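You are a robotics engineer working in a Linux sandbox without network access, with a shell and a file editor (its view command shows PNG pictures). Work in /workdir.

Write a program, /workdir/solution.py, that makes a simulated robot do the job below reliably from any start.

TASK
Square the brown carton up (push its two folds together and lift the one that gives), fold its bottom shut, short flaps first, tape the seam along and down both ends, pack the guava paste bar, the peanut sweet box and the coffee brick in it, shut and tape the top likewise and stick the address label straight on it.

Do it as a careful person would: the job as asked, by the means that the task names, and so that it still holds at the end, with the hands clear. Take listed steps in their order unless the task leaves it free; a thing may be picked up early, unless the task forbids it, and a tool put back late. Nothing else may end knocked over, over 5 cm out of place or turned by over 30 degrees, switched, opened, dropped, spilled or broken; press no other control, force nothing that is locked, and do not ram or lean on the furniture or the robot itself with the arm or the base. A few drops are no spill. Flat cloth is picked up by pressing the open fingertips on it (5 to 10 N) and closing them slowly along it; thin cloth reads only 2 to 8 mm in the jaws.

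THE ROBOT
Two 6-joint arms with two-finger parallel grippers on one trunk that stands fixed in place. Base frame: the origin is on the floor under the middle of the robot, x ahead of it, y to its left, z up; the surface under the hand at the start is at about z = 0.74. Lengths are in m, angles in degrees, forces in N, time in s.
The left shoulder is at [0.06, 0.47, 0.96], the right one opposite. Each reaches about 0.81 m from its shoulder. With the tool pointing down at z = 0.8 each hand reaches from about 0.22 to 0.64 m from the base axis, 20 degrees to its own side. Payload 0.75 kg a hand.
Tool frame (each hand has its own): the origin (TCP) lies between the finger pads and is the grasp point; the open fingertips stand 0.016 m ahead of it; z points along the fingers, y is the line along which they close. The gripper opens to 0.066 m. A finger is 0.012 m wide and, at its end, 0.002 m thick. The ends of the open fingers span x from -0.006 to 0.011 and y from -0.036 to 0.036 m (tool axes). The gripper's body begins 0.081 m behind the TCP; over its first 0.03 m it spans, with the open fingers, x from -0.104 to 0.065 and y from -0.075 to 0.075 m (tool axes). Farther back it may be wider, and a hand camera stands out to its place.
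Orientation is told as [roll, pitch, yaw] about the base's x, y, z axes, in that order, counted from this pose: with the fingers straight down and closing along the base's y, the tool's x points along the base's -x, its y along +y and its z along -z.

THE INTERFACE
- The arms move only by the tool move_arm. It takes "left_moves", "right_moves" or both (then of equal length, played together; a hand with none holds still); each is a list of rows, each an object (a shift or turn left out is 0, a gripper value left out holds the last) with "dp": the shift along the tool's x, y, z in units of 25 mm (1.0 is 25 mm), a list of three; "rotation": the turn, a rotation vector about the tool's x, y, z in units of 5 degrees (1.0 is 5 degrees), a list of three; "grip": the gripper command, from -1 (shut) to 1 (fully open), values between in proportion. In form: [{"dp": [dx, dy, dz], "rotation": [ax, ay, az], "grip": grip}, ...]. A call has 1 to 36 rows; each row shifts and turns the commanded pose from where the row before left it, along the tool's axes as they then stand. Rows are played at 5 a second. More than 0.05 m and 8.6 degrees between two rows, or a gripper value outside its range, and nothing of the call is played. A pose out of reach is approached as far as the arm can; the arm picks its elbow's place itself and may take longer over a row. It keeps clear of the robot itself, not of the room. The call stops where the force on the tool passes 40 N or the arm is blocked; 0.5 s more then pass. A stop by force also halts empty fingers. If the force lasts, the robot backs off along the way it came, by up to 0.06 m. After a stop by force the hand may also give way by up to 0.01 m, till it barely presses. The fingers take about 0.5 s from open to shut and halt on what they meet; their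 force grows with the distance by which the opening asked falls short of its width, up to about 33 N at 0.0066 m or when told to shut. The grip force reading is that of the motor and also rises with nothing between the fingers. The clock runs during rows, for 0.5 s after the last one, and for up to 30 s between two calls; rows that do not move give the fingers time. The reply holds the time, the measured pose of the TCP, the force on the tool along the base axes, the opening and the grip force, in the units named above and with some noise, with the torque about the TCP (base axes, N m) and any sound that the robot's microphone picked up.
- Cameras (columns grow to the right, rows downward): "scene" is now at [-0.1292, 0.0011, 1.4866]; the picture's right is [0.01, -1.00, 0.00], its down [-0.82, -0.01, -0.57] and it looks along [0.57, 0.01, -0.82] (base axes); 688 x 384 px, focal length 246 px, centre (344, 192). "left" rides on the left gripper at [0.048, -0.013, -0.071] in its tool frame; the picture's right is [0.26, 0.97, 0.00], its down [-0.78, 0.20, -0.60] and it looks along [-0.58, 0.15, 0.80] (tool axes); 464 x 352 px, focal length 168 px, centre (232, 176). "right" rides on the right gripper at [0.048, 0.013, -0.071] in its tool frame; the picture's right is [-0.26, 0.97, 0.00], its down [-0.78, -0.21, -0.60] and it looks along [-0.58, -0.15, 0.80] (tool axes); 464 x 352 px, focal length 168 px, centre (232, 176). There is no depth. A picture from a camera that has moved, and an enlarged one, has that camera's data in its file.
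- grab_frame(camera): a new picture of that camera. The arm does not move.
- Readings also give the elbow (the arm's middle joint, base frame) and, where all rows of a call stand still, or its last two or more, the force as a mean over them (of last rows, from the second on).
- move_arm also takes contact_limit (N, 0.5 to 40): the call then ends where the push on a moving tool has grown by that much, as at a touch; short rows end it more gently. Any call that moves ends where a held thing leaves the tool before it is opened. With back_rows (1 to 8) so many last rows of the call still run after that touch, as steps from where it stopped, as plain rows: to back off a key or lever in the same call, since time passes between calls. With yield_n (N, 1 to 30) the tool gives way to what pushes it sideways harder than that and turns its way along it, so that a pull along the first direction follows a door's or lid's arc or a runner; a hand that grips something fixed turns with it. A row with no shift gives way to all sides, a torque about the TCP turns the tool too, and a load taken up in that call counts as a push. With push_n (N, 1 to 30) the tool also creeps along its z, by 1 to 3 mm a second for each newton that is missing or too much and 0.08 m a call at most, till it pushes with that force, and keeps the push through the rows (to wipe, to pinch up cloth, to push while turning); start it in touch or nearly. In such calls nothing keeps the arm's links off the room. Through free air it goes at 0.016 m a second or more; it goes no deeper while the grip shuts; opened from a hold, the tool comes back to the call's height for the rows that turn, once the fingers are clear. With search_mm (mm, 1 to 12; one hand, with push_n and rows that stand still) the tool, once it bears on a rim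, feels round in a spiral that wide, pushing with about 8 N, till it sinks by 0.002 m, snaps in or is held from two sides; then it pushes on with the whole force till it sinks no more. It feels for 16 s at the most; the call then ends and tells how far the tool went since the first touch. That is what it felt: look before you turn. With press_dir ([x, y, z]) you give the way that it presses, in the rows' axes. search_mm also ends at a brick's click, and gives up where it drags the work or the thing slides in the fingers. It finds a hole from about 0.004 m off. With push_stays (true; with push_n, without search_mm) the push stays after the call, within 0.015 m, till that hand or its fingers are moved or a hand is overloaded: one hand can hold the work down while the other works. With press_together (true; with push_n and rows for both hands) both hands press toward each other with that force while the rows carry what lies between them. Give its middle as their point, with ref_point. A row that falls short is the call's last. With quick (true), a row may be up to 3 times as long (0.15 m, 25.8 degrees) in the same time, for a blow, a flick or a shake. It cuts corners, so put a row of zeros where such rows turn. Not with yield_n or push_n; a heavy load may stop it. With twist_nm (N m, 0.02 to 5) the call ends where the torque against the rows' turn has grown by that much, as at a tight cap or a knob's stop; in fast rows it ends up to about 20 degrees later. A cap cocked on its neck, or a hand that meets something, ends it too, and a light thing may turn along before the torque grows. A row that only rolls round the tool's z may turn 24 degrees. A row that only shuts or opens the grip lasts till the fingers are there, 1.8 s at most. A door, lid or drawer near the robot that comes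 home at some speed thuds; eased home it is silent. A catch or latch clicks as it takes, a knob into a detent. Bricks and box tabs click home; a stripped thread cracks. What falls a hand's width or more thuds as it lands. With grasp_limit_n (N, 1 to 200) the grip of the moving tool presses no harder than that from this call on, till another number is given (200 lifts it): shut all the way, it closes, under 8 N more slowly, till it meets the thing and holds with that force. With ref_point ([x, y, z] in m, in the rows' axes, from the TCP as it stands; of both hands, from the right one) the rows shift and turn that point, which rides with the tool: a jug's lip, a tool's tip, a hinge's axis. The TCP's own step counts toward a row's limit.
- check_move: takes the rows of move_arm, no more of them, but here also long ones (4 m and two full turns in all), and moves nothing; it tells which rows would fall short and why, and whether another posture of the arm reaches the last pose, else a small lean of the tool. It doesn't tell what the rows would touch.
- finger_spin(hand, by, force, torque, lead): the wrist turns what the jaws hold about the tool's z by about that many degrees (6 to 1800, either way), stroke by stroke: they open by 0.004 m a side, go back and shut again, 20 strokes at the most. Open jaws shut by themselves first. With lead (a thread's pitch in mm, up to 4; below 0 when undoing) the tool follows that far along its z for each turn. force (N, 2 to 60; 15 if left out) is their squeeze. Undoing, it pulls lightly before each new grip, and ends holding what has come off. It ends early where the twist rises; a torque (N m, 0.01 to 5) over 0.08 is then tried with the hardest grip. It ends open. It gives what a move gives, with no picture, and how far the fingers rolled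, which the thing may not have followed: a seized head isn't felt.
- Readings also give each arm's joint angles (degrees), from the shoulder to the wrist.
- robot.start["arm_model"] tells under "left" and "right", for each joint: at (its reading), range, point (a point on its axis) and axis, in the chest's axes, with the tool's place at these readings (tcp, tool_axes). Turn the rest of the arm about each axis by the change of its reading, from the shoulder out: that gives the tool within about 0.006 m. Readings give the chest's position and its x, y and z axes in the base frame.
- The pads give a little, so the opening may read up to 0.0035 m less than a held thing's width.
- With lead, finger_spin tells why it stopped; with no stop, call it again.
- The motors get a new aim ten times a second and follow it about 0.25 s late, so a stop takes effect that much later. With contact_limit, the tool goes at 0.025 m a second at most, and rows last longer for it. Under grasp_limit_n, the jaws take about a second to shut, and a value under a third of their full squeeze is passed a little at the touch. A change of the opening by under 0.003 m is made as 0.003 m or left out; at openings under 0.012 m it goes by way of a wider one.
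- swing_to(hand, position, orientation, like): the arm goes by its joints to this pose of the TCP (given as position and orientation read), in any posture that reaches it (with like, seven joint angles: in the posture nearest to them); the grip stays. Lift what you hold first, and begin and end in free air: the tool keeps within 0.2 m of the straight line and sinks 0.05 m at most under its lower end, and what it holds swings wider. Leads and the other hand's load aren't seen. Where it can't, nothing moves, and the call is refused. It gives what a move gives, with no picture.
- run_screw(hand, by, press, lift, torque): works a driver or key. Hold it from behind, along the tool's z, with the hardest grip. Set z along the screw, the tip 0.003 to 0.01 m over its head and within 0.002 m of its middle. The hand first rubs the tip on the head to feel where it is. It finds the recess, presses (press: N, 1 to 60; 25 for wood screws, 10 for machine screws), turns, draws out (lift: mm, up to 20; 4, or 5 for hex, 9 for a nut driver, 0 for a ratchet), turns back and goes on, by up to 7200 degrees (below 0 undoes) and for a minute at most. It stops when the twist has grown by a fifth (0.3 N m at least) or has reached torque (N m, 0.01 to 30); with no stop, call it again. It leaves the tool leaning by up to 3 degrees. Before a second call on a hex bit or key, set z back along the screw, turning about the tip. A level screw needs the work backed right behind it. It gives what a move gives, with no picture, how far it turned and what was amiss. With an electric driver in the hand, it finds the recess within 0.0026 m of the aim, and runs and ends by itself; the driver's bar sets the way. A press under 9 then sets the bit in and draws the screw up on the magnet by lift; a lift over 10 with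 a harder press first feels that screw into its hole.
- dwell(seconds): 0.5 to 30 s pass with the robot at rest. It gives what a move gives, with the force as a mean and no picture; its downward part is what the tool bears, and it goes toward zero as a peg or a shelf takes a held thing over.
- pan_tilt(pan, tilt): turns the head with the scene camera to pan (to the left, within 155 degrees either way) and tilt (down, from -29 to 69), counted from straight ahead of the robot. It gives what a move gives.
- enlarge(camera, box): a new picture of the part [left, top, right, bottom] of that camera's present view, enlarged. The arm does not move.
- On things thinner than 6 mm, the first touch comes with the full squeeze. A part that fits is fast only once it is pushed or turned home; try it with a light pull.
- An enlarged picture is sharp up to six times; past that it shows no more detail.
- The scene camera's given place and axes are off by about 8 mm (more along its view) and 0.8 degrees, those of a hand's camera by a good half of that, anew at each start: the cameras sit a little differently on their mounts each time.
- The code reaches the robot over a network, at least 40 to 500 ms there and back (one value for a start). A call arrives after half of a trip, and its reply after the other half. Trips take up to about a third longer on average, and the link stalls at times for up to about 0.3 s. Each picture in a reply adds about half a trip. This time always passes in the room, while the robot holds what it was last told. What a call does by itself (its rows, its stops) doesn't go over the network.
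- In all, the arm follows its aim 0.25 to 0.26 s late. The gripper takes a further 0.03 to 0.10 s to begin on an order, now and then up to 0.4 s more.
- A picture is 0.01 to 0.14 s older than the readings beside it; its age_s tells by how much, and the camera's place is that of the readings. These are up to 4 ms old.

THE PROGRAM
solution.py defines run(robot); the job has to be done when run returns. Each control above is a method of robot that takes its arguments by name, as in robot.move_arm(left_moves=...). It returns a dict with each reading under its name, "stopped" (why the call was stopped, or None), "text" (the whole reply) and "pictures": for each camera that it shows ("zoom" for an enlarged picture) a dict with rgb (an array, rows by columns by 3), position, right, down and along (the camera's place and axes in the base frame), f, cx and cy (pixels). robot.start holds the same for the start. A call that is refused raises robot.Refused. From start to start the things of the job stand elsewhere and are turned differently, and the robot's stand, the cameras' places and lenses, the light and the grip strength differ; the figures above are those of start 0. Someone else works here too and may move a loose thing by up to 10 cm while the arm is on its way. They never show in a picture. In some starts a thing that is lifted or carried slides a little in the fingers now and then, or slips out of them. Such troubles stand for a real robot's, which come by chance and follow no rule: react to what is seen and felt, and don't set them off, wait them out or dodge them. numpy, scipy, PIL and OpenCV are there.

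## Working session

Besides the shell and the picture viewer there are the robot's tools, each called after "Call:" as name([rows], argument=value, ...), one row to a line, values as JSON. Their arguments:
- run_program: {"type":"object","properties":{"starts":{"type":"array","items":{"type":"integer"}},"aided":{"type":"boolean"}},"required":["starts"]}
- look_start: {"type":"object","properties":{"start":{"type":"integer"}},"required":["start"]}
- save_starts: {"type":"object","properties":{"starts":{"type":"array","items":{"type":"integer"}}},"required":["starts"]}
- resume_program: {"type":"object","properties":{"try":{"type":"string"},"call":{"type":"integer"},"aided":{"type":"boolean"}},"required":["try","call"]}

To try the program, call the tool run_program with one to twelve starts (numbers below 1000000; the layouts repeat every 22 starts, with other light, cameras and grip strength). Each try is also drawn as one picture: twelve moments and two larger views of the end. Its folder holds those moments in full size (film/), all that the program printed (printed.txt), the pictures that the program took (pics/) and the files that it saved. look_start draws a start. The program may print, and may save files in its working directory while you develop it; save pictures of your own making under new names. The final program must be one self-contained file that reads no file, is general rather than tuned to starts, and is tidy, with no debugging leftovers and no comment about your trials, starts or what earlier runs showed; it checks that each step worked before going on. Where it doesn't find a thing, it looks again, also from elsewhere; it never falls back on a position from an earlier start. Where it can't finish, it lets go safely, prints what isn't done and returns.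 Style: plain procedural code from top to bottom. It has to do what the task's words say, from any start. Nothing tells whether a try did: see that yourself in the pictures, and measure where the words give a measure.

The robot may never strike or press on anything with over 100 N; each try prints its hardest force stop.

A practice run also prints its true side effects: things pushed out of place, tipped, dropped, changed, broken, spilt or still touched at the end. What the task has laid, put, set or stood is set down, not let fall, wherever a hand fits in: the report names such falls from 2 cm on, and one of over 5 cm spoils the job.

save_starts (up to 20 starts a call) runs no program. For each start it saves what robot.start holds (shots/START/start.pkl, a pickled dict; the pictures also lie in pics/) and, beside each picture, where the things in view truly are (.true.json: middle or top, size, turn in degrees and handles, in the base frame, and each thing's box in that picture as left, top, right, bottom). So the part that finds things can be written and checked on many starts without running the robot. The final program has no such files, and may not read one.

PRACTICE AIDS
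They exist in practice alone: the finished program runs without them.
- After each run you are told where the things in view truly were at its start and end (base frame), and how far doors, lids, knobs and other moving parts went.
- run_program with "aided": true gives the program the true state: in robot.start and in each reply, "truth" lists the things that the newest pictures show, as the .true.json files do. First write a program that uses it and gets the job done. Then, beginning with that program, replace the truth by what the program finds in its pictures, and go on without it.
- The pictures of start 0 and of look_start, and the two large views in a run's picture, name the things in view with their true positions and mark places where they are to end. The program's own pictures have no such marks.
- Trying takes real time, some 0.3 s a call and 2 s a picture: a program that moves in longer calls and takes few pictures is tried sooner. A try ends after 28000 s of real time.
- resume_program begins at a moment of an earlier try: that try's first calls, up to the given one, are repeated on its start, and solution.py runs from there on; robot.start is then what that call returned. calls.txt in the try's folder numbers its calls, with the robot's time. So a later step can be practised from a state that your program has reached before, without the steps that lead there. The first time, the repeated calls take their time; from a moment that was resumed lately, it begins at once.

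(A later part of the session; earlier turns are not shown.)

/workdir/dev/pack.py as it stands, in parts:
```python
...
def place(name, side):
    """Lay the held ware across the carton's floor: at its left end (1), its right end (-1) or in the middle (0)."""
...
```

```bash
cd /workdir/dev; cat tape.py; cat mk.sh res.sh lg.sh
```

```text
# ---------------------------------------------------------------- taping

ROLLER, HANDLE = V(0.1415, -0.0505, 0), V(-0.047, -0.017, -0.006)
GRASPING, CLEAR = V(0, 0, 0, 0, 0, -130), V(55, -18, 115, -50, 55, -10)


def gun_hold(slant):
    """The tool's axes in the gun's, with the fingers at that slant to the handle."""
    return rot(Y, -slant) @ DOWN @ rot(Z, 180)


def gun_pose(roller, yaw, lean):
    """The hand's pose that stands the gun on its roller there, with the handle leaning ahead along the seam."""
    x = rot(along(yaw), -lean) @ -Z
    R = np.stack([x, np.cross(-along(yaw), x), -along(yaw)], 1) @ S['gun'][1].T
    return roller - R @ S['gun'][0], R


def held_gun(*x):
    """The gun's origin and axes in the tool's, when it sits that far from its usual place."""
    G = turned(V(*x[3:])) @ gun_hold(47).T
    return V(*x[:3]) - G @ HANDLE, G


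def note_gun(x):
    origin, G = held_gun(*x)
    S['gun'] = origin + G @ ROLLER, G
    bear('right', 4.5, origin + G @ V(0.02, 0, 0), S['gun'][0])


def holds_gun():
    return holds('right', 0.012, 0.03)


def see_gun():
    """See how the gun sits in the hand."""
    def shape(*x):
        origin, G = held_gun(*x)
        return placed(BAND + GUN, p + R @ origin, R @ G)
    p, R = now('right')
    pictures = [picture('right'), close_up(p - 0.05 * Z, 0.55)]
    x = fit(pictures, shape, np.zeros(6), V(0.005, 0.002, 0.005, 2, 4, 2), trust=100); tell('gun', x * ([1000] * 3 + [1] * 3), shares(pictures, shape(*x))); fitted(pictures, shape(*x))
    require(holds_gun() and shares(pictures, shape(*x))[1] > 0.65, 'the tape gun is not in the hand')
    note_gun(x)
    require(np.linalg.norm(x[:3]) < 0.016 and x[4] > -10, 'the tape gun has slid in the fingers')


def gun_grasp(x, z, slant, point=HANDLE):
    """The hand z over its hold on the lying gun, turned with it as far as the wrist allows."""
    p = V(*x[:2], GUN_LEVEL + z) + rot(Z, x[2]) @ point
    return p, rot(Z, min(x[2], heading(p - SHOULDER['right']) - 12)) @ gun_hold(slant)


def roller():
    p, R = now('right')
    return p + R @ S['gun'][0]


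def take_gun():
    def over(z):
        return gun_grasp(x, z, 20)
    x = find_gun()
    swing('right', over(0.14), GRASPING)
    go('right', over(0.045), grip=0.5, hold=1)
    learn('right')
    x = stays(flat_on(GUN, GUN_LEVEL), x, 0.6, 'right')
    go('right', over(0), speed=0.06)
    grip('right', -1, grasp_limit_n=200); sh('shut','right')
    if not holds_gun():
        grip('right', 0.6)
        raise Trouble('the tape gun is not between the fingers')
    if 'gun place' not in S or np.linalg.norm((x - S.pop('gun left', x))[:2]) > 0.025:
        S['gun place'] = V(max(x[0], 0.395), *x[1:])
    note_gun(np.zeros(6))
    go('right', over(0.17), speed=0.08)
    for squeeze in (16, 200):  # eased for a moment, the grip lets the gun swing down to its rest against the hand
        go('right', over(0.17), grip=-1, grasp_limit_n=squeeze, hold=5); sh('eased','right')


def lay_gun():
    """Lift the gun clear of the carton and lay it back, nose first; it pivots in the fingers till it lies flat."""
    def over(z):
        return gun_grasp(S['gun place'], z, 28, ROLLER - S['gun'][1].T @ S['gun'][0])
    p, R = now('right')
    go('right', (p + max(TABLE + INVERTED + 0.05 - roller()[2], 0) * Z, R), speed=0.1, push=0 * Z)
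    glide({'right': CLEAR})
    glide({'right': joints('right', over(0.2), GRASPING)})
    go('right', over(0.13), speed=0.1)
    learn('right')
    go('right', over(0.015), speed=0.06)
    go('right', over(0.015), push_n=7, press_dir=list(over(0)[1].T @ -Z), hold=10); sh('laid','right')
    bear('right')
    grip('right', 0.6)
    go('right', over(0.04), speed=0.05)
    go('right', over(0.16))


def gun_is_back():
    S['gun left'] = x = find_gun(); tell('gun back', (x - S['gun place']) * (1000, 1000, 1))
    return np.linalg.norm((x - S['gun place'])[:2]) < 0.03 and abs(wrap(x[2] - S['gun place'][2])) < 20


def hold_seam(m, yaw):
    """Press both long flaps shut with the left hand's fingers astride the seam."""
    def fingers(z):
        return poke(m + 0.07 * along(yaw + 90) + (S['rim'] + z) * Z, yaw - 90, 48)
    swing('left', fingers(0.14), V(0, 0, 0, -90, 0, 90))
    go('left', fingers(0.075), grip=1)
    arrive('left')
    stays(standing, S['carton'], 0.8)
    go('left', fingers(0.018), speed=0.05, push=-12 * Z)
    go('left', fingers(0.008), speed=0.02, grip=0.3, push=-16 * Z)
    press('left', 20); sh('held','left',a=True)


def find_seam():
    """The middle and turn of the shut carton, put right by the dark line between its flaps where that shows."""
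    def darkness(x):
        line = m + x[0] * along(yaw) + (S['rim'] + 0.002) * Z + np.outer(np.linspace(-0.115, 0.03, 50), along(yaw + x[1] + 90))
        left, middle, right = sample(P, light, V(*[line + d * along(yaw) for d in (-0.003, 0, 0.003)]))
        return np.clip(np.minimum(left, right) - middle, 0, 0.4).mean()
    x = confirm(carton(S['rim'], 90, 90, 90), S['carton'], 0.8)
    require(x is not None, 'the carton has shifted')
    m, yaw = V(*x[:2], TABLE), x[2]
    P = close_up(m + S['rim'] * Z, 0.4)
    light = np.log(grey(P).astype('f') + 10)
    best = max(((n, turn) for n in np.arange(-0.012, 0.012, 0.0005) for turn in np.arange(-4, 4, 0.4)), key=darkness); tell('seam', V(*best), darkness(best))
    return (m + best[0] * along(yaw), yaw + best[1]) if darkness(best) > 0.15 else (m, yaw)


def run_tape():
    """Roll a strip up the far wall, along the seam and down the near wall, and cut it there."""
    def at(e, z, lean, n=0.003):
        return gun_pose(m + e * along(yaw + 90) + n * along(yaw) + (rim + 0.002 + z) * Z, yaw, lean)
    def roll(way, push, speed=0.025, **options):
        """Returns whether tape was heard to come off the roll."""
        go('right', [at(*w) for w in way], speed=speed, push=push, **options); rolled(way[-1], m, yaw, rim, S['r'].get('heard'))
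        return 'rip' in S['r'].get('heard', '')
    def roll_on(*places):
        for e in places:
            down = list(at(e, 0, 0)[1].T @ -Z)
            any(roll([(e, 0.012, 0)], 2 * t - 12 * Z, 0.035, push_n=newtons, press_dir=down, hold=1) for newtons in (10, 12, 14))
            require(abs(roller()[2] - TABLE - rim - 0.014) < 0.014, 'the roller is not on the carton')
    def make_height():
        S['cmd']['right'] = S['cmd']['right'][0] - lag('right') * Z, S['cmd']['right'][1]
    def anchor(z):
        return poke(m + 0.058 * along(yaw) - 0.02 * t + (rim + z) * Z, -100, 50)
    stays(standing, S['carton'], 0.8)
    m, yaw, rim = V(*S['carton'][:2], TABLE), S['carton'][2], S['rim']
    go('right', [at(-0.18, 0.19 - rim, 10, -0.19), at(-0.18, 0.125 - rim, 3, -0.19)], speed=0.12, turn=25)
    learn('right')
    hold_seam(m, yaw)
    m, yaw = find_seam()
    t, end = along(yaw + 90), 0.1355
    see_gun(); rolled((-0.18,0.125-rim,3), m, yaw, rim)
    go('right', [at(-0.18, 0.125 - rim, 3, -0.1), at(-0.17, -0.04, 3), at(-0.155, -0.06, 3)], speed=0.08)
    arrive('right')
    for z in (-0.053, -0.033, -0.012):
        stuck = any(roll([(-end + 0.01, z, 3)], newtons * t + 2 * Z, hold=2) for newtons in (5, 7))
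        require(stuck or z < -0.05, 'the tape does not stick to the far end')
    roll([(-end + 0.002, 0.01, 3), (-end + 0.006, 0.02, 3)], 0 * t)
    make_height()
    roll([(-end + 0.01, 0.02, 3), (-0.1, 0.017, 0)], 0 * t)
    roll_on(-0.1, -0.08, -0.06, -0.04, -0.02)
    S.update(short=90, near=90, far=90)
    p, R = S['goal']['left']
    go('left', [(p + 0.05 * Z, R), (p + V(0, 0.16, 0.08), R)], push=0 * Z)
    swing('left', back(anchor(0.05), 0.08))
    roll_on(0, 0.02, 0.04, 0.06)
    go('left', anchor(0.03), grip=0.4)
    learn('left')
    go('left', anchor(0.004), speed=0.04, push=-10 * Z)
    press('left', 20)
    roll_on(0.08, 0.095)
    last = 0.111 + lag('right') @ t
    roll_on(last)
    roll([(last, 0.036, 0)], 1 * t, 0.03)
    roll([(0.135, 0.034, 40), (0.148, 0.022, 56), (0.148, -0.016, 56)], 1 * t, 0.04)
    make_height()
    roll([(0.146, -0.026, 56)], 0 * t)
    for z in (-0.028, -0.05):
        any(roll([(end - 0.005, z, 56)], -newtons * t, hold=1) for newtons in (4, 6.5))
    for lean in (46, 38, 32):
        roll([(end - 0.007, -0.05, lean)], -5 * t, turn=12)
    roll([(end + 0.012, -0.045, 45), (end + 0.015, 0.0, 52), (0.13, 0.035, 55)], 0 * t, 0.05)


def taped():
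    """Whether the tape's stronger colour shows against the bare card all along the seam and down the near wall."""
    m, yaw = find_carton()
    t, top = along(yaw + 90), m + (S['rim'] + 0.002) * Z
    P = close_up(top - 0.03 * Z, 0.55); keep('taped',P)
    line = V(*[top + e * t for e in np.linspace(-0.11, 0.11, 12)], *[top + 0.1235 * t - z * Z for z in (0.012, 0.03)])
    strength = cv2.cvtColor(cv2.GaussianBlur(P['rgb'].astype('f') / 255, (0, 0), 1), cv2.COLOR_RGB2HSV)[..., 1]
    left, middle, right = sample(P, strength, V(*[line + d * along(yaw) for d in (-0.045, 0, 0.045)])); tell('tape', middle - np.maximum(left, right))
    return np.all(middle - np.maximum(left, right) > 0.1)


def tape():
    if holds_gun():
        lay_gun()
    carry(TAPING)
    done = S['near'] == 90 and taped()
    if not done or not gun_is_back():
        take_gun()
        try:
            if not done:
                run_tape()
        finally:
            if holds_gun():
                lay_gun()
        withdraw()
        require(gun_is_back(), 'the tape gun is not back in its place')
        require(taped(), 'the tape is not all along the seam and down both ends')
#!/bin/bash
# mk.sh eN.py : all parts + dev hooks + experiment -> ../solution.py
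cd /workdir/dev; cat core.py cam.py see.py cal.py things.py sq.py turn.py flap.py tape.py pack.py label.py job.py dbg.py "$@" > ../solution.py; python3 -m py_compile ../solution.py
#!/bin/bash
# res.sh 'python body' run:start:step ... : build a solution that resumes at the beginning of those steps
cd /workdir/dev; body="$1"; shift
python3 - "$body" "$@" > e_res.py <<'P'
import sys,re
print('RES=[')
for a in sys.argv[2:]:
    run,start,step=a.split(':'); log=open(f'../runs/{run}_start{start}/log.txt').read()
    cal=re.findall(r'CAL (.*)',log)[-1]; m=re.findall(r'STEP %s #(\d+) (\d+)s[^\[\n]*(\[.*\])?'%step,log)[0]
    print('(%s,%s,%r,%s),'%(m[1],step,cal,m[2])); print(f'{run}_start{start} call {m[0]} ({m[1]} s)',file=sys.stderr)
print(''']
def main(robot):
    t,step,cal,c=min(RES,key=lambda r:abs(r[0]-S['r']['clock'])); recall(cal); print('sightings CAL',cal); S['calls']=int(CALL) if 'CALL' in globals() else 0
    S.update(zip(('carton','rim','short','near','far','gun place'),[np.array(v) if isinstance(v,list) else v for v in c]))''')
print('    '+sys.argv[1].replace('\n','\n    '))
P
./mk.sh $EXTRA e_res.py
#!/bin/bash
# lg.sh run start first [last]: log of these steps, without the routine sightings
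awk -v a="$3" -v b="${4:-99}" '/^STEP/{k=$2} k>=a&&k<=b' /workdir/runs/$1_start$2/log.txt | grep -v '^sightings' | grep -vE 'seen.*moved \[ *-?[0-3] +-?[0-3] +-?[0-2]( +-?[0-2])?\] vis (0.[6-9]|1).*col (0.9|1)' | sed 's/  */ /g' | cut -c1-${W:-170}
```

```bash
cd /workdir/dev
for s in 10 13 14 16 18 19 20 21; do echo "== $s"; grep -E "^   gun \[|TROUBLE|gun back" ../runs/117_start$s/log.txt | sed 's/  */ /g' | cut -c1-170; done
```

```text
== 10
TROUBLE #94 140s the carton does not stay square | erect:1507 square:863
TROUBLE #129 171s something was moved while the hand was on its way | erect:1507 square:860 find_flat:804 slide_flat:768 stays:723
 gun [ 4.852 -0.212 1.89 -0.748 -2.417 0.391] [0.868 0.892 0.082]
 gun back [ 0.405 -1.579 -1.315]
 gun [ 4.216 0.058 0.153 -0.516 -2.05 0.416] [0.865 0.89 0.079]
 gun back [ 4.489 0.317 -0.844]
== 13
 gun [ 6.953 -0.562 0.347 -2.359 -0.353 -2.036] [0.851 0.795 0.08 ]
 gun back [ 4.374 -0.054 -0.587]
TROUBLE #275 444s something was moved while the hand was on its way | pack:1416 pick:1355 stays:723
 gun [ 7.209 -0.713 2.09 -2.125 -0.927 -1.783] [0.864 0.807 0.082]
 gun back [ 4.731 -4.014 -1.322]
== 14
 gun [ 1.693 -0.414 -1.373 -0.229 -5.197 0.956] [0.88 0.776 0.075]
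 gun back [ 0.722 -1.791 -0.266]
TROUBLE #231 364s the tape is not all along the seam and down both ends | tape:1297
 gun [ 1.048 -0.169 0.457 -0.636 -6.168 0.843] [0.864 0.784 0.077]
 gun back [ 3.491 -0.807 -0.211]
TROUBLE #423 641s a move was cut short (stopped in row 7 (left hand): the force on the tool passed its limit at 40 N (the readings are from after the stop)) | pack:1417 p
TROUBLE #443 676s a move was cut short (left hand out of reach, approached as far as the arm can) | pack:1417 place:1394
TROUBLE #471 723s the coffee brick is not in the carton | pack:1418
== 16
 gun [ 3.871 -0.258 -1.168 -0.383 -1.167 -0.556] [0.867 0.849 0.079]
 gun back [13.434 0.867 -0.483]
 gun [ 5.506 -0.357 -3.024 -0.124 0.1 -0.937] [0.819 0.923 0.092]
 gun back [10.762 -0.458 -0.133]
== 18
 gun [ 8.238 -0.463 3.665 -2.073 -1.516 -1.514] [0.839 0.827 0.073]
 gun back [ 1.924 -2.481 -1.3 ]
TROUBLE #330 637s something was moved while the hand was on its way | pack:1416 pick:1347 draw_near:1329 stays:723
TROUBLE #340 650s something was moved while the hand was on its way | pack:1416 pick:1347 draw_near:1329 stays:723
TROUBLE #350 663s something was moved while the hand was on its way | pack:1416 pick:1347 draw_near:1329 stays:723
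== 19
TROUBLE #80 104s a move was cut short (stopped in row 4 (right hand): the force on the tool passed its limit at 40 N (the readings are from after the stop)) | erect:1507 
 gun [ 5.63 -0.749 -0.454 -0.681 -1.132 -0.237] [0.874 0.852 0.076]
 gun back [ 8.822 -9.361 -8.083]
 gun [ 6.563 -0.495 1.5 -0.271 -1.443 -0.054] [0.877 0.863 0.073]
 gun back [ 13.959 -11.02 -8.262]
== 20
TROUBLE #80 97s a move was cut short (stopped in row 4 (right hand): the force on the tool passed its limit at 40 N (the readings are from after the stop)) | erect:1507 s
TROUBLE #129 143s a move was cut short (stopped in row 3 (right hand): the force on the tool passed its limit at 40 N (the readings are from after the stop)) | erect:1507
TROUBLE #157 163s a move was cut short (stopped in row 5 (right hand): the force on the tool passed its limit at 42 N (the readings are from after the stop)) | erect:1507
 gun [ 6.437 0.623 -0.568 0.066 -1.842 -0.411] [0.854 0.915 0.079]
 gun back [ 9.092 -0.637 -1.626]
 gun [ 7.041 0.882 -2.845 -0.067 -1.009 0.123] [0.855 0.915 0.078]
 gun back [ 2.896 0.066 -1.404]
== 21
 gun [ 6.497 0.387 4.039 -1.186 -2.591 -1.623] [0.896 0.79 0.094]
 gun back [ 2.762 0.272 -1.434]
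 gun [ 6.808 0.508 3.357 -1.178 -2.155 -1.739] [0.896 0.805 0.088]
TROUBLE #497 720s the tape does not stick to the far end | tape:1291 run_tape:1243
 gun [ 6.637 0.465 4.17 -1.153 -2.746 -1.73 ] [0.881 0.796 0.097]
TROUBLE #542 793s the tape does not stick to the far end | tape:1291 run_tape:1243
 gun [ 6.109 0.081 3.69 -0.847 -2.525 -1.551] [0.893 0.799 0.088]
 gun back [ 4.546 -0.885 -1.786]
```

```bash
cd /workdir/dev; W=150 ./lg.sh 117 21 11 11 | head -90
```

```text
STEP 11 #459 658s taping the top [[0.4068940601560937, -0.04196038966175835, 64.5560146522944], 0.1025, 85, 52, 52, [0.4992966230832933, -0.3302275009
shut 666s |r 455 -350 763 lag -0,1,-0 F-2,-1,4 w21.9 
eased 670s |r 455 -352 931 lag -0,3,2 F2,2,-8 w21.9 
eased 672s |r 456 -352 932 lag -1,3,1 F2,2,-8 w21.9 
held 688s |l 334 -12 862 lag 0,0,0 F-2,6,22 w42.9 in[405, -39, 748] -26.0 
 seam [-0.001 -0. ] 0.39885858
 gun [ 6.808 0.508 3.357 -1.178 -2.155 -1.739] [0.896 0.805 0.088]
 roll -180,23,3 at -180,-191,8 F 0,1,-2 w21.9 
 roll -126,-53,3 at -115,9,-49 F -14,13,-4 w23.5 HEARD rip
 roll -126,-33,3 at -113,10,-26 F -5,1,-9 w23.5 
 roll -126,-33,3 at -110,12,-24 F -9,6,-8 w24.0 
 !reach right [ 0.5419 -0.0913 1.1727] [ 32. 40. 16. 19. 86. -23.]
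laid 716s |r 447 -346 761 lag -1,-1,14 F-2,-1,5 w21.9 HEARD rip, snap
TROUBLE #497 720s the tape does not stick to the far end | tape:1291 run_tape:1243
at 720s |l 335 -14 861 lag -0,2,0 F-1,3,23 w42.9 |r 446 -348 906 lag -1,0,14 F-1,-2,-5 w52.9 
shut 738s |r 452 -349 763 lag -0,1,-0 F1,1,6 w21.9 
eased 742s |r 451 -349 929 lag 1,2,4 F1,-1,-10 w21.9 
eased 744s |r 451 -349 930 lag 0,2,3 F0,1,-9 w21.9 
held 761s |l 332 -10 861 lag 0,0,0 F-2,4,23 w42.9 in[405, -39, 748] -26.0 
 seam [-0.001 -0.8 ] 0.3994142
 gun [ 6.637 0.465 4.17 -1.153 -2.746 -1.73 ] [0.881 0.796 0.097]
 roll -180,23,3 at -179,-183,10 F 1,-0,-2 w21.9 
 roll -126,-53,3 at -117,8,-48 F -14,14,-3 w23.2 HEARD rip
 roll -126,-33,3 at -114,10,-25 F -5,0,-10 w23.5 
 roll -126,-33,3 at -110,12,-23 F -8,4,-8 w24.0 
 !reach right [ 0.5413 -0.0917 1.1732] [ 32. 40. 16. 18. 86. -23.]
laid 789s |r 449 -348 760 lag -4,0,15 F0,0,3 w21.9 HEARD rip, snap
TROUBLE #542 793s the tape does not stick to the far end | tape:1291 run_tape:1243
at 793s |l 333 -13 861 lag -1,3,0 F-1,2,24 w42.9 |r 447 -348 905 lag -1,-0,16 F0,-1,-4 w52.9 
shut 811s |r 455 -349 763 lag -0,0,-0 F-1,-2,4 w21.9 
eased 815s |r 454 -350 930 lag 1,1,3 F4,1,-8 w21.9 
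eased 817s |r 455 -350 930 lag 1,1,3 F2,0,-9 w21.9 
held 833s |l 335 -10 861 lag 0,0,0 F-1,5,21 w42.9 in[405, -39, 748] -26.0 
 seam [-0.001 -0.4 ] 0.3605201
 gun [ 6.109 0.081 3.69 -0.847 -2.525 -1.551] [0.893 0.799 0.088]
 roll -180,23,3 at -179,-185,10 F 0,1,-2 w21.9 
 roll -126,-53,3 at -118,8,-49 F -11,11,-5 w23.2 HEARD rip
 roll -126,-33,3 at -115,8,-28 F -8,4,-9 w23.5 HEARD rip
 roll -126,-12,3 at -114,9,-7 F -5,1,-9 w23.5 HEARD rip
 roll -130,20,3 at -129,2,22 F 0,2,-9 w21.9 
 roll -100,17,0 at -100,4,14 F -11,16,-2 w21.9 
 roll -100,12,0 at -98,4,11 F -8,10,6 w21.9 HEARD rip
 roll -80,12,0 at -82,4,11 F -7,10,8 w21.9 HEARD rip
 roll -60,12,0 at -61,6,11 F -6,7,9 w21.9 HEARD rip
 roll -40,12,0 at -42,7,11 F -5,9,10 w21.9 HEARD rip
 roll -20,12,0 at -21,8,11 F -5,8,9 w21.9 HEARD rip
 roll 0,12,0 at 1,9,10 F -5,8,9 w21.9 HEARD rip
 roll 20,12,0 at 21,9,11 F -4,8,9 w21.9 HEARD rip
 roll 40,12,0 at 41,9,11 F -4,8,8 w21.9 HEARD rip
 roll 60,12,0 at 62,10,10 F -3,7,8 w21.9 HEARD rip
 roll 80,12,0 at 81,9,10 F -2,6,9 w21.9 HEARD rip
 roll 95,12,0 at 96,10,10 F -2,7,10 w21.9 
 roll 95,12,0 at 96,10,10 F -2,6,11 w21.9 
 roll 95,12,0 at 96,11,10 F -3,5,11 w21.9 
 roll 111,12,0 at 112,11,10 F -2,6,8 w21.9 HEARD rip
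 roll 111,36,0 at 120,3,22 F 0,-2,-9 w21.9 
 roll 148,-16,56 at 151,7,-32 F 1,1,-0 w21.9 
 roll 146,-26,56 at 143,9,-29 F 1,2,-4 w21.9 
 roll 130,-28,56 at 128,11,-21 F 7,5,-6 w22.7 HEARD rip
 roll 130,-50,56 at 124,10,-41 F 5,0,-0 w23.0 HEARD snap, rip
 roll 128,-50,46 at 119,11,-45 F 11,11,-8 w23.5 
 roll 128,-50,38 at 120,11,-45 F 9,11,-7 w23.5 HEARD snap
 roll 128,-50,32 at 121,12,-43 F 10,11,-6 w23.5 
 roll 130,35,55 at 124,7,35 F 1,1,-10 w23.5 
laid 916s |r 452 -349 762 lag -6,1,14 F1,-0,2 w21.9 
 gun back [ 4.546 -0.885 -1.786]
 tape [0.36 0.347 0.332 0.336 0.339 0.345 0.344 0.338 0.339 0.342 0.334 0.342 0.346 0.369]
```

```bash
cd /workdir/runs; for d in 11[2-7]_start*; do [ -f $d/log.txt ] && awk -v d=$d '/^STEP/{st=$2} /roll -180/{if(line)print line; line=d" st"st} /roll -126,/{gsub(/HEARD /,""); line=line" | "$2" "$4" "$7" "$8$9} END{if(line)print line}' $d/log.txt; done | sed 's/-126,//g; s/,3 / /g' | cut -c1-200
```

```text
112_start0 st4 | -53 -121,6,-50 w22.3 rip
112_start0 st11 | -53 -124,3,-55 w22.1 rip
112_start1 st4 | -53 -118,9,-50 w22.9 rip
112_start1 st11 | -53 -118,4,-53 w23.1 rip
112_start2 st4 | -53 -119,9,-49 w22.4 rip
112_start2 st11 | -53 -119,6,-54 w22.6 rip
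112_start4 st4 | -53 -116,8,-49 w22.6 
112_start4 st11 | -53 -120,8,-49 w22.6 rip
112_start4 st11 | -53 -118,10,-44 w22.6 
113_start10 st4 | -53 7,-45 w22.0 rip | -33 -122,8,-22 w22.4 rip | -12 -122,8,-1 w22.4 rip
113_start10 st4 | -53 3,-51 w22.1  | -53 -113,6,-48 w23.4 rip | -33 -111,8,-27 w23.5 rip | -12 -111,8,-7 w23.5 rip
113_start10 st4 | -53 3,-50 w22.1 rip | -33 -122,5,-26 w22.4 rip | -12 -121,6,-2 w22.5 rip
113_start11 st4 | -53 -116,8,-48 w22.7  | -53 -108,12,-47 w23.5  | -33 -106,12,-22 w23.5  | -33 -106,12,-22 w23.5 
113_start11 st4 | -53 -117,7,-49 w22.5  | -53 -109,10,-48 w23.2  | -33 -108,10,-23 w23.5  | -33 -108,10,-23 w23.2 
113_start11 st4 | -53 -118,7,-48 w22.5  | -53 -107,11,-47 w23.5  | -33 -107,11,-22 w23.5  | -33 -107,13,-21 w23.5 
113_start12 st4 | -53 -113,7,-49 w22.0  | -53 -102,10,-47 w22.4  | -33 -101,11,-21 w22.8  | -33 -100,12,-20 w22.8 
113_start12 st4 | -53 -119,7,-50 w22.0  | -53 -103,11,-48 w23.2  | -33 -103,13,-23 w23.2  | -33 -103,13,-23 w23.2 
113_start6 st4 | -53 7,-52 w22.4  | -53 -116,11,-50 w23.1  | -33 -113,10,-32 w23.4 rip | -12 -112,10,-10 w23.4 rip
113_start7 st4 | -53 -119,6,-48 w22.0  | -53 -109,9,-47 w22.7  | -33 -109,11,-21 w22.7 rip | -12 -109,11,-0 w22.7 rip
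113_start7 st11 | -53 -122,8,-48 w22.0 rip | -33 -120,10,-28 w22.3 rip | -12 -119,10,-2 w22.3 rip
113_start9 st4 | -53 -115,7,-50 w22.7  | -53 -106,11,-48 w23.7  | -33 -104,11,-24 w23.8 rip | -12 -104,11,-2 w23.8  | -12 -104,11,-2 w23.8 rip
113_start9 st11 | -53 -117,9,-47 w23.0  | -53 -109,12,-46 w23.8 rip | -33 -109,12,-25 w23.8 rip | -12 -109,11,-5 w23.7 rip
116_start10 st4 | -53 5,-49 w22.0 rip | -33 -123,5,-29 w22.1 rip | -12 -120,7,-6 w22.4 rip
116_start10 st4 | -53 3,-54 w22.0  | -53 -113,6,-52 w22.7  | -33 -112,6,-31 w22.9 rip | -12 -112,6,-11 w22.9 rip
116_start10 st11 | -53 -123,5,-63 w22.4 rip | -33 -120,7,-42 w22.5 rip,snap, | -12 -120,8,-20 w22.5 rip
116_start10 st11 | -53 6,-53 w22.1 rip | -33 -124,7,-32 w22.4 snap,rip | -12 -123,8,-12 w22.4 rip
116_start11 st4 | -53 -117,8,-49 w22.5 rip | -33 -112,8,-25 w23.0 rip | -12 -110,10,-0 w23.0 rip
116_start11 st4 | -53 -115,8,-49 w22.5 rip | -33 -112,10,-24 w23.0 rip | -12 -109,10,-1 w23.0 rip
116_start11 st11 | -53 -121,9,-45 w22.2 rip | -33 -118,10,-25 w22.5 rip | -12 -117,10,-2 w22.5 rip
116_start13 st4 | -53 -122,8,-46 w22.2 rip | -33 -117,8,-24 w22.6 rip | -12 -114,10 w22.7 rip
116_start14 st4 | -53 -121,4,-55 w22.0  | -53 -114,6,-53 w22.4  | -33 -111,7,-32 w22.4 rip | -12 -111,7,-13 w22.4  | -12 -109,8,-11 w22.4 rip
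116_start14 st4 | -53 -122,5,-48 w22.0 rip | -33 -120,7,-25 w22.0 rip | -12 -119,7,-3 w22.0 rip
116_start15 st4 | -53 -114,7,-50 w22.7 rip | -33 -110,9,-25 w23.1 rip | -12 -108,8,-5 w23.1 rip
116_start16 st4 | -53 -121,5,-49 w21.9 rip | -33 -117,7,-23 w22.3 rip | -12 -117,6,-2 w22.3 rip
116_start17 st4 | -53 -121,8,-49 w22.4 rip | -33 -115,8,-29 w22.4 rip | -12 -112,8,-3 w22.4 rip
116_start17 st11 | -53 -118,8,-53 w22.1 rip | -33 -116,8,-33 w22.4 snap,rip | -12 -114,9,-11 w22.4 rip
116_start6 st4 | -53 -118,6,-49 w22.0 rip | -33 -114,7,-29 w22.0 rip | -12 -113,8,-3 w22.0 rip
116_start6 st11 | -53 -122,8,-49 w22.0 rip | -33 -119,8,-26 w22.0 snap,rip | -12 -118,8,-7 w22.0 rip
116_start6 st11 | -53 -123,6,-50 w22.0 rip | -33 -121,7,-30 w22.0 snap,rip | -12 -120,7,-9 w22.0 rip
117_start10 st4 | -53 -123,6,-50 w22.1 rip | -33 -120,7,-27 w22.2 rip | -12 -120,8,-4 w22.2 rip
117_start10 st11 | -53 -127,4,-49 w22.0 rip,snap, | -33 -123,5,-29 w22.2 rip | -12 -122,7,-7 w22.4 rip
117_start13 st4 | -53 -121,6,-49 w22.2 rip | -33 -118,7,-28 w22.4 rip | -12 -117,6,-3 w22.4 rip
117_start13 st11 | -53 -124,9,-48 w22.2 rip | -33 -121,8,-28 w22.4 rip | -12 -120,9,-8 w22.4 rip
117_start14 st4 | -53 -121,6,-49 w22.0 rip | -33 -116,8,-23 w22.0 rip | -12 -114,8,-2 w22.0 rip
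117_start14 st4 | -53 -120,6,-50 w22.0 rip | -33 -116,8,-24 w22.0 rip | -12 -114,9,-1 w22.0 rip
117_start16 st4 | -53 -122,9,-50 w21.9  | -53 -110,10,-49 w23.0  | -33 -106,13,-22 w23.1 rip | -12 -107,13,-3 w23.1  | -12 -106,13,-2 w23.1 rip
117_start16 st11 | -53 -123,3,-55 w22.1 rip | -33 -119,4,-33 w22.3 snap,rip | -12 -117,5,-12 w22.4 rip
117_start18 st4 | -53 -124,6,-48 w22.1 rip | -33 -117,8,-21 w22.1 rip | -12 -114,8,-1 w22.1 rip
117_start19 st4 | -53 -114,8,-48 w23.1 rip | -33 -110,10,-24 w23.1 rip | -12 -108,9,-0 w23.1 rip
117_start19 st11 | -53 -120,8,-48 w22.5  | -53 -110,12,-46 w23.7 rip | -33 -109,12,-26 w23.7 rip | -12 -110,11,-6 w23.4 rip
117_start20 st4 | -53 -125,10,-44 w22.2 rip | -33 -123,9,-21 w22.3 rip | -12 -122,8,1 w22.4 rip
117_start20 st11 | -53 -123,6,-50 w22.1 rip | -33 -121,7,-30 w22.3 snap,rip | -12 -118,7,-10 w22.5 rip
117_start21 st4 | -53 -114,8,-50 w23.5 rip | -33 -109,9,-26 w23.5 rip | -12 -106,9,-2 w23.5  | -12 -101,11,0 w24.0 rip
117_start21 st11 | -53 -115,9,-49 w23.5 rip | -33 -113,10,-26 w23.5  | -33 -110,12,-24 w24.0 
117_start21 st11 | -53 -117,8,-48 w23.2 rip | -33 -114,10,-25 w23.5  | -33 -110,12,-23 w24.0 
117_start21 st11 | -53 -118,8,-49 w23.2 rip | -33 -115,8,-28 w23.5 rip | -12 -114,9,-7 w23.5 rip
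```

```bash
cd /workdir/dev; cat k64.py off.py; ls ../runs/117_start14 | head -40; ls ../runs/117_start14/pics | wc -l; ls ../runs/117_start14/pics | tail -12; du -sh ../runs; df -h /workdir | tail -1; nproc
```

```text
exec(open('off.py').read())
import re
def calof(P):
    o,m=P['cal']; S['offset']={k:V(*v) for k,v in o.items()}
P=load('../runs/117_start14/s19_poor_green1'); 
m=(P['rgb']==(0,255,0)).all(-1).astype(np.uint8); P['rgb']=cv2.inpaint(P['rgb'],m,2,cv2.INPAINT_TELEA)
sh=ware('coffee brick')
for tr in (400,100,40,10):
    x=fit([P],sh,V(0.645,0.313,48),V(0.008,0.008,4),tr); print(tr,x*(1000,1000,1),np.round(shares([P],sh(*x)),2))
# seat
def seat(P,name,guesses):
    calof(P); p,R=now('left'); colour,size,_=GOODS[name]
    def shape(ahead, up, pitch): return placed([(colour, block(-size / 2, size / 2) + V(ahead, 0, up))], p, R @ aim(0, 20).T @ rot(Y, pitch))
    xs=[fit([P], shape, V(a, size[2] / 2 - 0.035, b), V(0.005, 0.004, 5), trust=20) for a,b in guesses]
    return [(np.round(x*(1000,1000,1)).astype(int).tolist(),int(support(P,shape(*x))/100),np.round(shares([P],shape(*x))[1:],2).tolist()) for x in xs]
for f in sorted(glob.glob('../runs/117_*/s*_entry.json')):
    P=load(f); T=P['truth']; name=max(GOODS,key=lambda n:T[n]['centre'][2] if n in T else 0)
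    print(f[8:22],name[:6],T[name]['tilt'],*seat(P,name,[(0.002,0),(-0.03,-60),(0.03,60)]))
# offline helpers
import json,glob,sys,time,pickle,os
for f in ('core','cam','see','cal','things'): exec(open(f'/workdir/dev/{f}.py').read())
np.set_printoptions(precision=2,suppress=True,linewidth=200)
def reset(): S.update(offset={h: np.zeros(6) for h in HANDS}, mount={c: np.zeros(6) for c in HANDS + ('scene',)})
reset()
def load(f):
    f=f.rsplit('.',1)[0] if f.endswith(('.png','.json')) else f
    J=json.load(open(f+'.json')); J['rgb']=cv2.imread(f+'.png')[...,::-1].copy(); S['r']=J['r']
    if 'eye' in J: P={**J,**{k:np.array(J[k]) for k in ('eye','C','middle')}}
    else:
        cam='scene' if J['position'][2]>1.45 else min(HANDS,key=lambda h:np.linalg.norm(told(h)[0]-J['position']))
        P={**view(J,cam),'cam':cam,'truth':J['truth'],'extra':J['extra']}
    P['file']=f; return P
def show(ims,cols=3,out='/tmp/m.png'):
    ims=[np.dstack([i]*3) if i.ndim==2 else i for i in ims]; H=max(i.shape[0] for i in ims); W=max(i.shape[1] for i in ims)
    M=np.zeros((H*((len(ims)+cols-1)//cols),W*cols,3),np.uint8)
    for k,i in enumerate(ims): M[k//cols*H:k//cols*H+i.shape[0],k%cols*W:k%cols*W+i.shape[1]]=i
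    cv2.imwrite(out,M[...,::-1])
def overlay(P,parts):
    im=P['rgb'].copy()
    for m in paint(P,parts).values(): cv2.drawContours(im,cv2.findContours(m,cv2.RETR_LIST,cv2.CHAIN_APPROX_NONE)[0],-1,(0,255,0),1)
    return im
calls.txt
film
film.png
log.txt
pics
printed.txt
s01_table.json
s01_table.png
s02_stand.json
s02_stand.png
s03_fit.json
s03_fit.png
s04_fit.json
s04_fit.png
s05_taped.json
s05_taped.png
s06_trouble.json
s06_trouble.png
s07_taped.json
s07_taped.png
s08_fit.json
s08_fit.png
s09_fit.json
s09_fit.png
s10_taped.json
s10_taped.png
s11_caged.json
s11_caged.png
s12_flipped.json
s12_flipped.png
s13_entry.json
s13_entry.png
s14_poor_red1.json
s14_poor_red1.png
s15_inside.json
s15_inside.png
s16_poor_orange1.json
s16_poor_orange1.png
s17_entry.json
s17_entry.png
304
522_scene.json
522_scene.png
523_scene.json
523_scene.png
526_left.json
526_left.png
530_left.json
530_left.png
534_left.json
534_left.png
538_left.json
538_left.png
3.2G	../runs
/dev/vda        252G  4.7G   77G   6% /
2
```

```bash
cd /workdir/dev; python3 k64.py 2>&1 | cut -c1-210; W=160 ./lg.sh 117 14 8 8 | head -40
```

```text
400 [647.49 310.95  49.28] [1.   0.74 0.  ]
100 [644.29 305.04  51.61] [1.   0.75 0.  ]
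40 [611.67 264.73  50.89] [1.   0.89 0.  ]
10 [611.69 264.06  51.32] [1.   0.89 0.  ]
117_start10/s1 guava  10 ([5, -20, 0], 214, [0.93, 0.0]) ([-25, -11, -63], 148, [0.86, 0.44]) ([38, -36, 64], 172, [0.91, 0.15])
117_start10/s1 peanut 10 ([-10, -14, 0], 327, [0.94, 0.17]) ([-45, -3, -12], 328, [0.95, 0.25]) ([36, -39, 65], 263, [0.94, 0.39])
117_start10/s1 coffee 10 ([1, -19, 0], 349, [0.98, 0.0]) ([-32, -11, -10], 334, [0.95, 0.02]) ([37, -38, 63], 275, [0.92, 0.28])
117_start13/s1 guava  10 ([2, -16, 1], 215, [0.91, 0.0]) ([-33, 5, -77], 165, [0.91, 0.42]) ([44, -34, 81], 189, [0.94, 0.2])
117_start13/s1 peanut 10 ([-11, -17, 1], 302, [0.95, 0.15]) ([-48, -4, -12], 309, [0.95, 0.08]) ([32, -40, 61], 236, [0.92, 0.45])
117_start13/s1 coffee 10 ([1, -14, 0], 347, [0.97, 0.0]) ([-48, 1, -24], 324, [0.95, 0.23]) ([29, -35, 59], 278, [0.91, 0.27])
117_start14/s1 guava  10 ([2, -21, 1], 242, [0.92, 0.01]) ([-31, 2, -71], 192, [0.91, 0.42]) ([35, -37, 60], 192, [0.9, 0.2])
117_start14/s1 peanut 10 ([-10, -19, 1], 330, [0.96, 0.2]) ([-42, -9, -9], 331, [0.96, 0.21]) ([40, -43, 66], 250, [0.93, 0.44])
117_start14/s2 coffee 71 ([-6, -42, -22], 148, [0.87, 0.19]) ([-61, -5, -70], 190, [0.98, 0.0]) ([52, -25, 47], 109, [0.87, 0.3])
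117_start14/s2 coffee 50 ([-9, -29, -26], 193, [0.88, 0.14]) ([-58, -9, -48], 225, [0.96, 0.0]) ([57, -3, 115], 213, [0.93, 0.11])
117_start14/s2 coffee 42 ([-15, -28, -19], 175, [0.85, 0.17]) ([-58, -9, -39], 204, [0.91, 0.0]) ([54, -39, 54], 131, [0.9, 0.34])
117_start16/s0 guava  16 ([5, -17, -10], 179, [0.88, 0.01]) ([-27, -6, -75], 141, [0.86, 0.37]) ([48, -26, 79], 143, [0.9, 0.28])
117_start16/s1 peanut 10 ([-11, -16, 1], 326, [0.94, 0.18]) ([-41, -7, -9], 328, [0.95, 0.21]) ([35, -40, 63], 251, [0.91, 0.42])
117_start16/s1 coffee 9 ([1, -12, 0], 354, [0.93, 0.0]) ([-49, -1, -20], 331, [0.92, 0.25]) ([31, -35, 61], 294, [0.89, 0.25])
117_start18/s0 guava  10 ([1, -16, 1], 286, [0.91, 0.0]) ([-52, 4, -41], 238, [0.86, 0.32]) ([30, -34, 58], 244, [0.9, 0.2])
117_start18/s1 peanut 10 ([-7, -17, -2], 387, [0.97, 0.03]) ([-30, -12, -7], 386, [0.97, 0.04]) ([41, -41, 66], 299, [0.93, 0.35])
117_start19/s1 guava  11 ([3, -18, 0], 279, [0.9, 0.0]) ([-41, 0, -37], 243, [0.85, 0.21]) ([34, -32, 62], 239, [0.9, 0.21])
117_start19/s1 peanut 11 ([-5, -13, -1], 416, [0.97, 0.02]) ([-22, -9, -5], 417, [0.97, 0.03]) ([37, -35, 67], 334, [0.93, 0.42])
117_start19/s1 coffee 10 ([0, -9, 0], 450, [0.93, 0.0]) ([-12, -7, -1], 450, [0.93, 0.0]) ([36, -36, 71], 401, [0.91, 0.22])
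117_start20/s1 guava  11 ([2, -14, 1], 243, [0.9, 0.0]) ([-33, 12, -83], 180, [0.88, 0.4]) ([41, -34, 81], 220, [0.94, 0.2])
117_start20/s1 peanut 9 ([-10, -8, -7], 391, [0.96, 0.12]) ([-34, -3, -12], 394, [0.96, 0.09]) ([30, -39, 59], 316, [0.94, 0.37])
117_start20/s1 coffee 10 ([3, -13, 1], 386, [0.97, 0.0]) ([-55, 7, -32], 344, [0.93, 0.29]) ([30, -35, 59], 325, [0.91, 0.22])
117_start21/s0 guava  10 ([1, -19, 0], 271, [0.93, 0.02]) ([-39, -4, -29], 246, [0.89, 0.19]) ([37, -35, 67], 223, [0.92, 0.24])
117_start21/s1 peanut 10 ([-3, -23, 1], 278, [0.94, 0.42]) ([-53, 3, -33], 280, [0.92, 0.19]) ([38, -35, 59], 223, [0.91, 0.42])
117_start21/s1 coffee 10 ([0, -23, 0], 324, [0.97, 0.0]) ([-33, -15, -9], 317, [0.96, 0.0]) ([42, -34, 62], 246, [0.91, 0.34])
STEP 8 #392 602s packing the coffee brick [[0.42310599847390834, -0.002712111755715003, -0.9816450266957063], 0.1025, 0, 0, 0, [0.5883270178777438, -0.276734372
 seen green1 scene [645 313 48] moved [2 2 3] vis 0.97 col 0.93 spilt 0.00
 grasp [48.036 20. ]
 seen green1 left [647 310 50] moved [ 2 -3 2] vis 1.00 col 0.74 spilt 0.00
 seen not blue1 left [647 309 50] moved [ 3 -4 1] vis 1.00 col 0.80 spilt 0.00
over 611s |l 646 309 810 lag -0,-1,1 F-10,4,1 
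shut 614s |l 643 309 768 lag 3,-1,7 F-3,1,4 w57.4 
 seen brown5 scene [424 -3 -1 5] moved [-9 15 15 5] vis 0.76 col 0.91 spilt 0.00
 seen brown5 scene [424 -3 -1 5] moved [-28 2 0 5] vis 0.91 col 0.97 spilt 0.00
 seat [ 1.802 -28.566 -15.589]
 stop: row 7 (left hand): passed its limit at 40 N 
TROUBLE #423 641s a move was cut short (stopped in row 7 (left hand): the force on the tool passed its limit at 40 N (the readings are from after the stop)) | p
at 641s |l 449 -9 849 lag 0,0,0 F2,-5,3 w57.0 |r 384 -529 1099 lag 2,1,-0 F-0,1,-0 
 seen brown5 scene [ 434 -167 4] moved [ 10 -165 4] vis 0.94 col 0.97 spilt 0.01
 !reach left [ 0.4253 -0.0637 1.003 ] [-60. 55. 16. 13. 91. -63.]
 seen brown5 scene [ 421 -201 15] moved [-13 -33 11] vis 0.84 col 0.91 spilt 0.01
 seen brown5 scene [ 421 -201 16 -18] moved [-33 41 12 -18] vis 0.83 col 0.91 spilt 0.01
 !reach left [ 0.419 -0.1273 1.0247] [-63. 55. 16. 14. 92. -66.]
 seen brown5 scene [ 421 -202 16 3] moved [-37 20 -3 3] vis 0.95 col 0.97 spilt 0.01
 !reach left [ 0.4055 -0.0307 1.0009] [-61. 55. 16. 17. 97. -73.]
 seat [ -2.452 -26.85 -16.22 ]
 !reach left [ 0.4118 -0.1731 0.9621] [-66. 61. 16. 19. 91. -81.]
 !reach left [ 0.4258 -0.2008 0.8292] [-66. 72. 16. 20. 89. -82.]
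[('left hand out of reach, approached as far as the arm can', 'row 7 (row 7: joint 2 at its end (1 is at the shoulder); short by 0.007 m and 0.0 degrees)')]
 stop: left hand out of reach, approached as far as the arm can
TROUBLE #443 676s a move was cut short (left hand out of reach, approached as far as the arm can) | pack:1417 place:1394
at 676s |l 384 -76 847 lag 0,0,0 F1,-3,39 w57.0 |r 384 -529 1099 lag 2,1,-0 F-0,1,0 
 seen brown5 scene [ 413 -239 27] moved [ -9 -38 12] vis 0.92 col 0.96 spilt 0.01
 !reach left [ 0.3312 -0.0859 1.0081] [-71. 55. 16. 22. 102. -94.]
 seen brown5 scene [ 413 -238 27] moved [ 0 2 -1] vis 0.81 col 0.86 spilt 0.01
 seen brown5 scene [ 414 -239 26 2] moved [-37 46 -1 2] vis 0.81 col 0.86 spilt 0.01
 !reach left [ 0.3832 -0.2088 1.0247] [-70. 58. 16. 21. 99. -94.]
 seen brown5 scene [ 414 -239 27 2] moved [-37 18 -1 2] vis 0.92 col 0.96 spilt 0.01
 !reach left [ 0.3936 -0.0218 1.0077] [-62. 54. 16. 19. 101. -81.]
 seat [ -3.86 -26.311 -14.68 ]
 !reach left [ 0.3988 -0.2132 0.9621] [-69. 62. 16. 21. 95. -94.]
 !reach left [ 0.4178 -0.2377 0.8292] [-68. 72. 16. 20. 93. -94.]
down 713s |l 347 -66 800 lag 74,-170,-17 F2,-8,6 w56.6 
 !reach left [ 0.4214 -0.2359 0.7825] [-68. 76. 16. 20. 90. -95.]
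 !reach left [ 0.422 -0.2356 0.7958] [-68. 75. 16. 20. 91. -94.]
```

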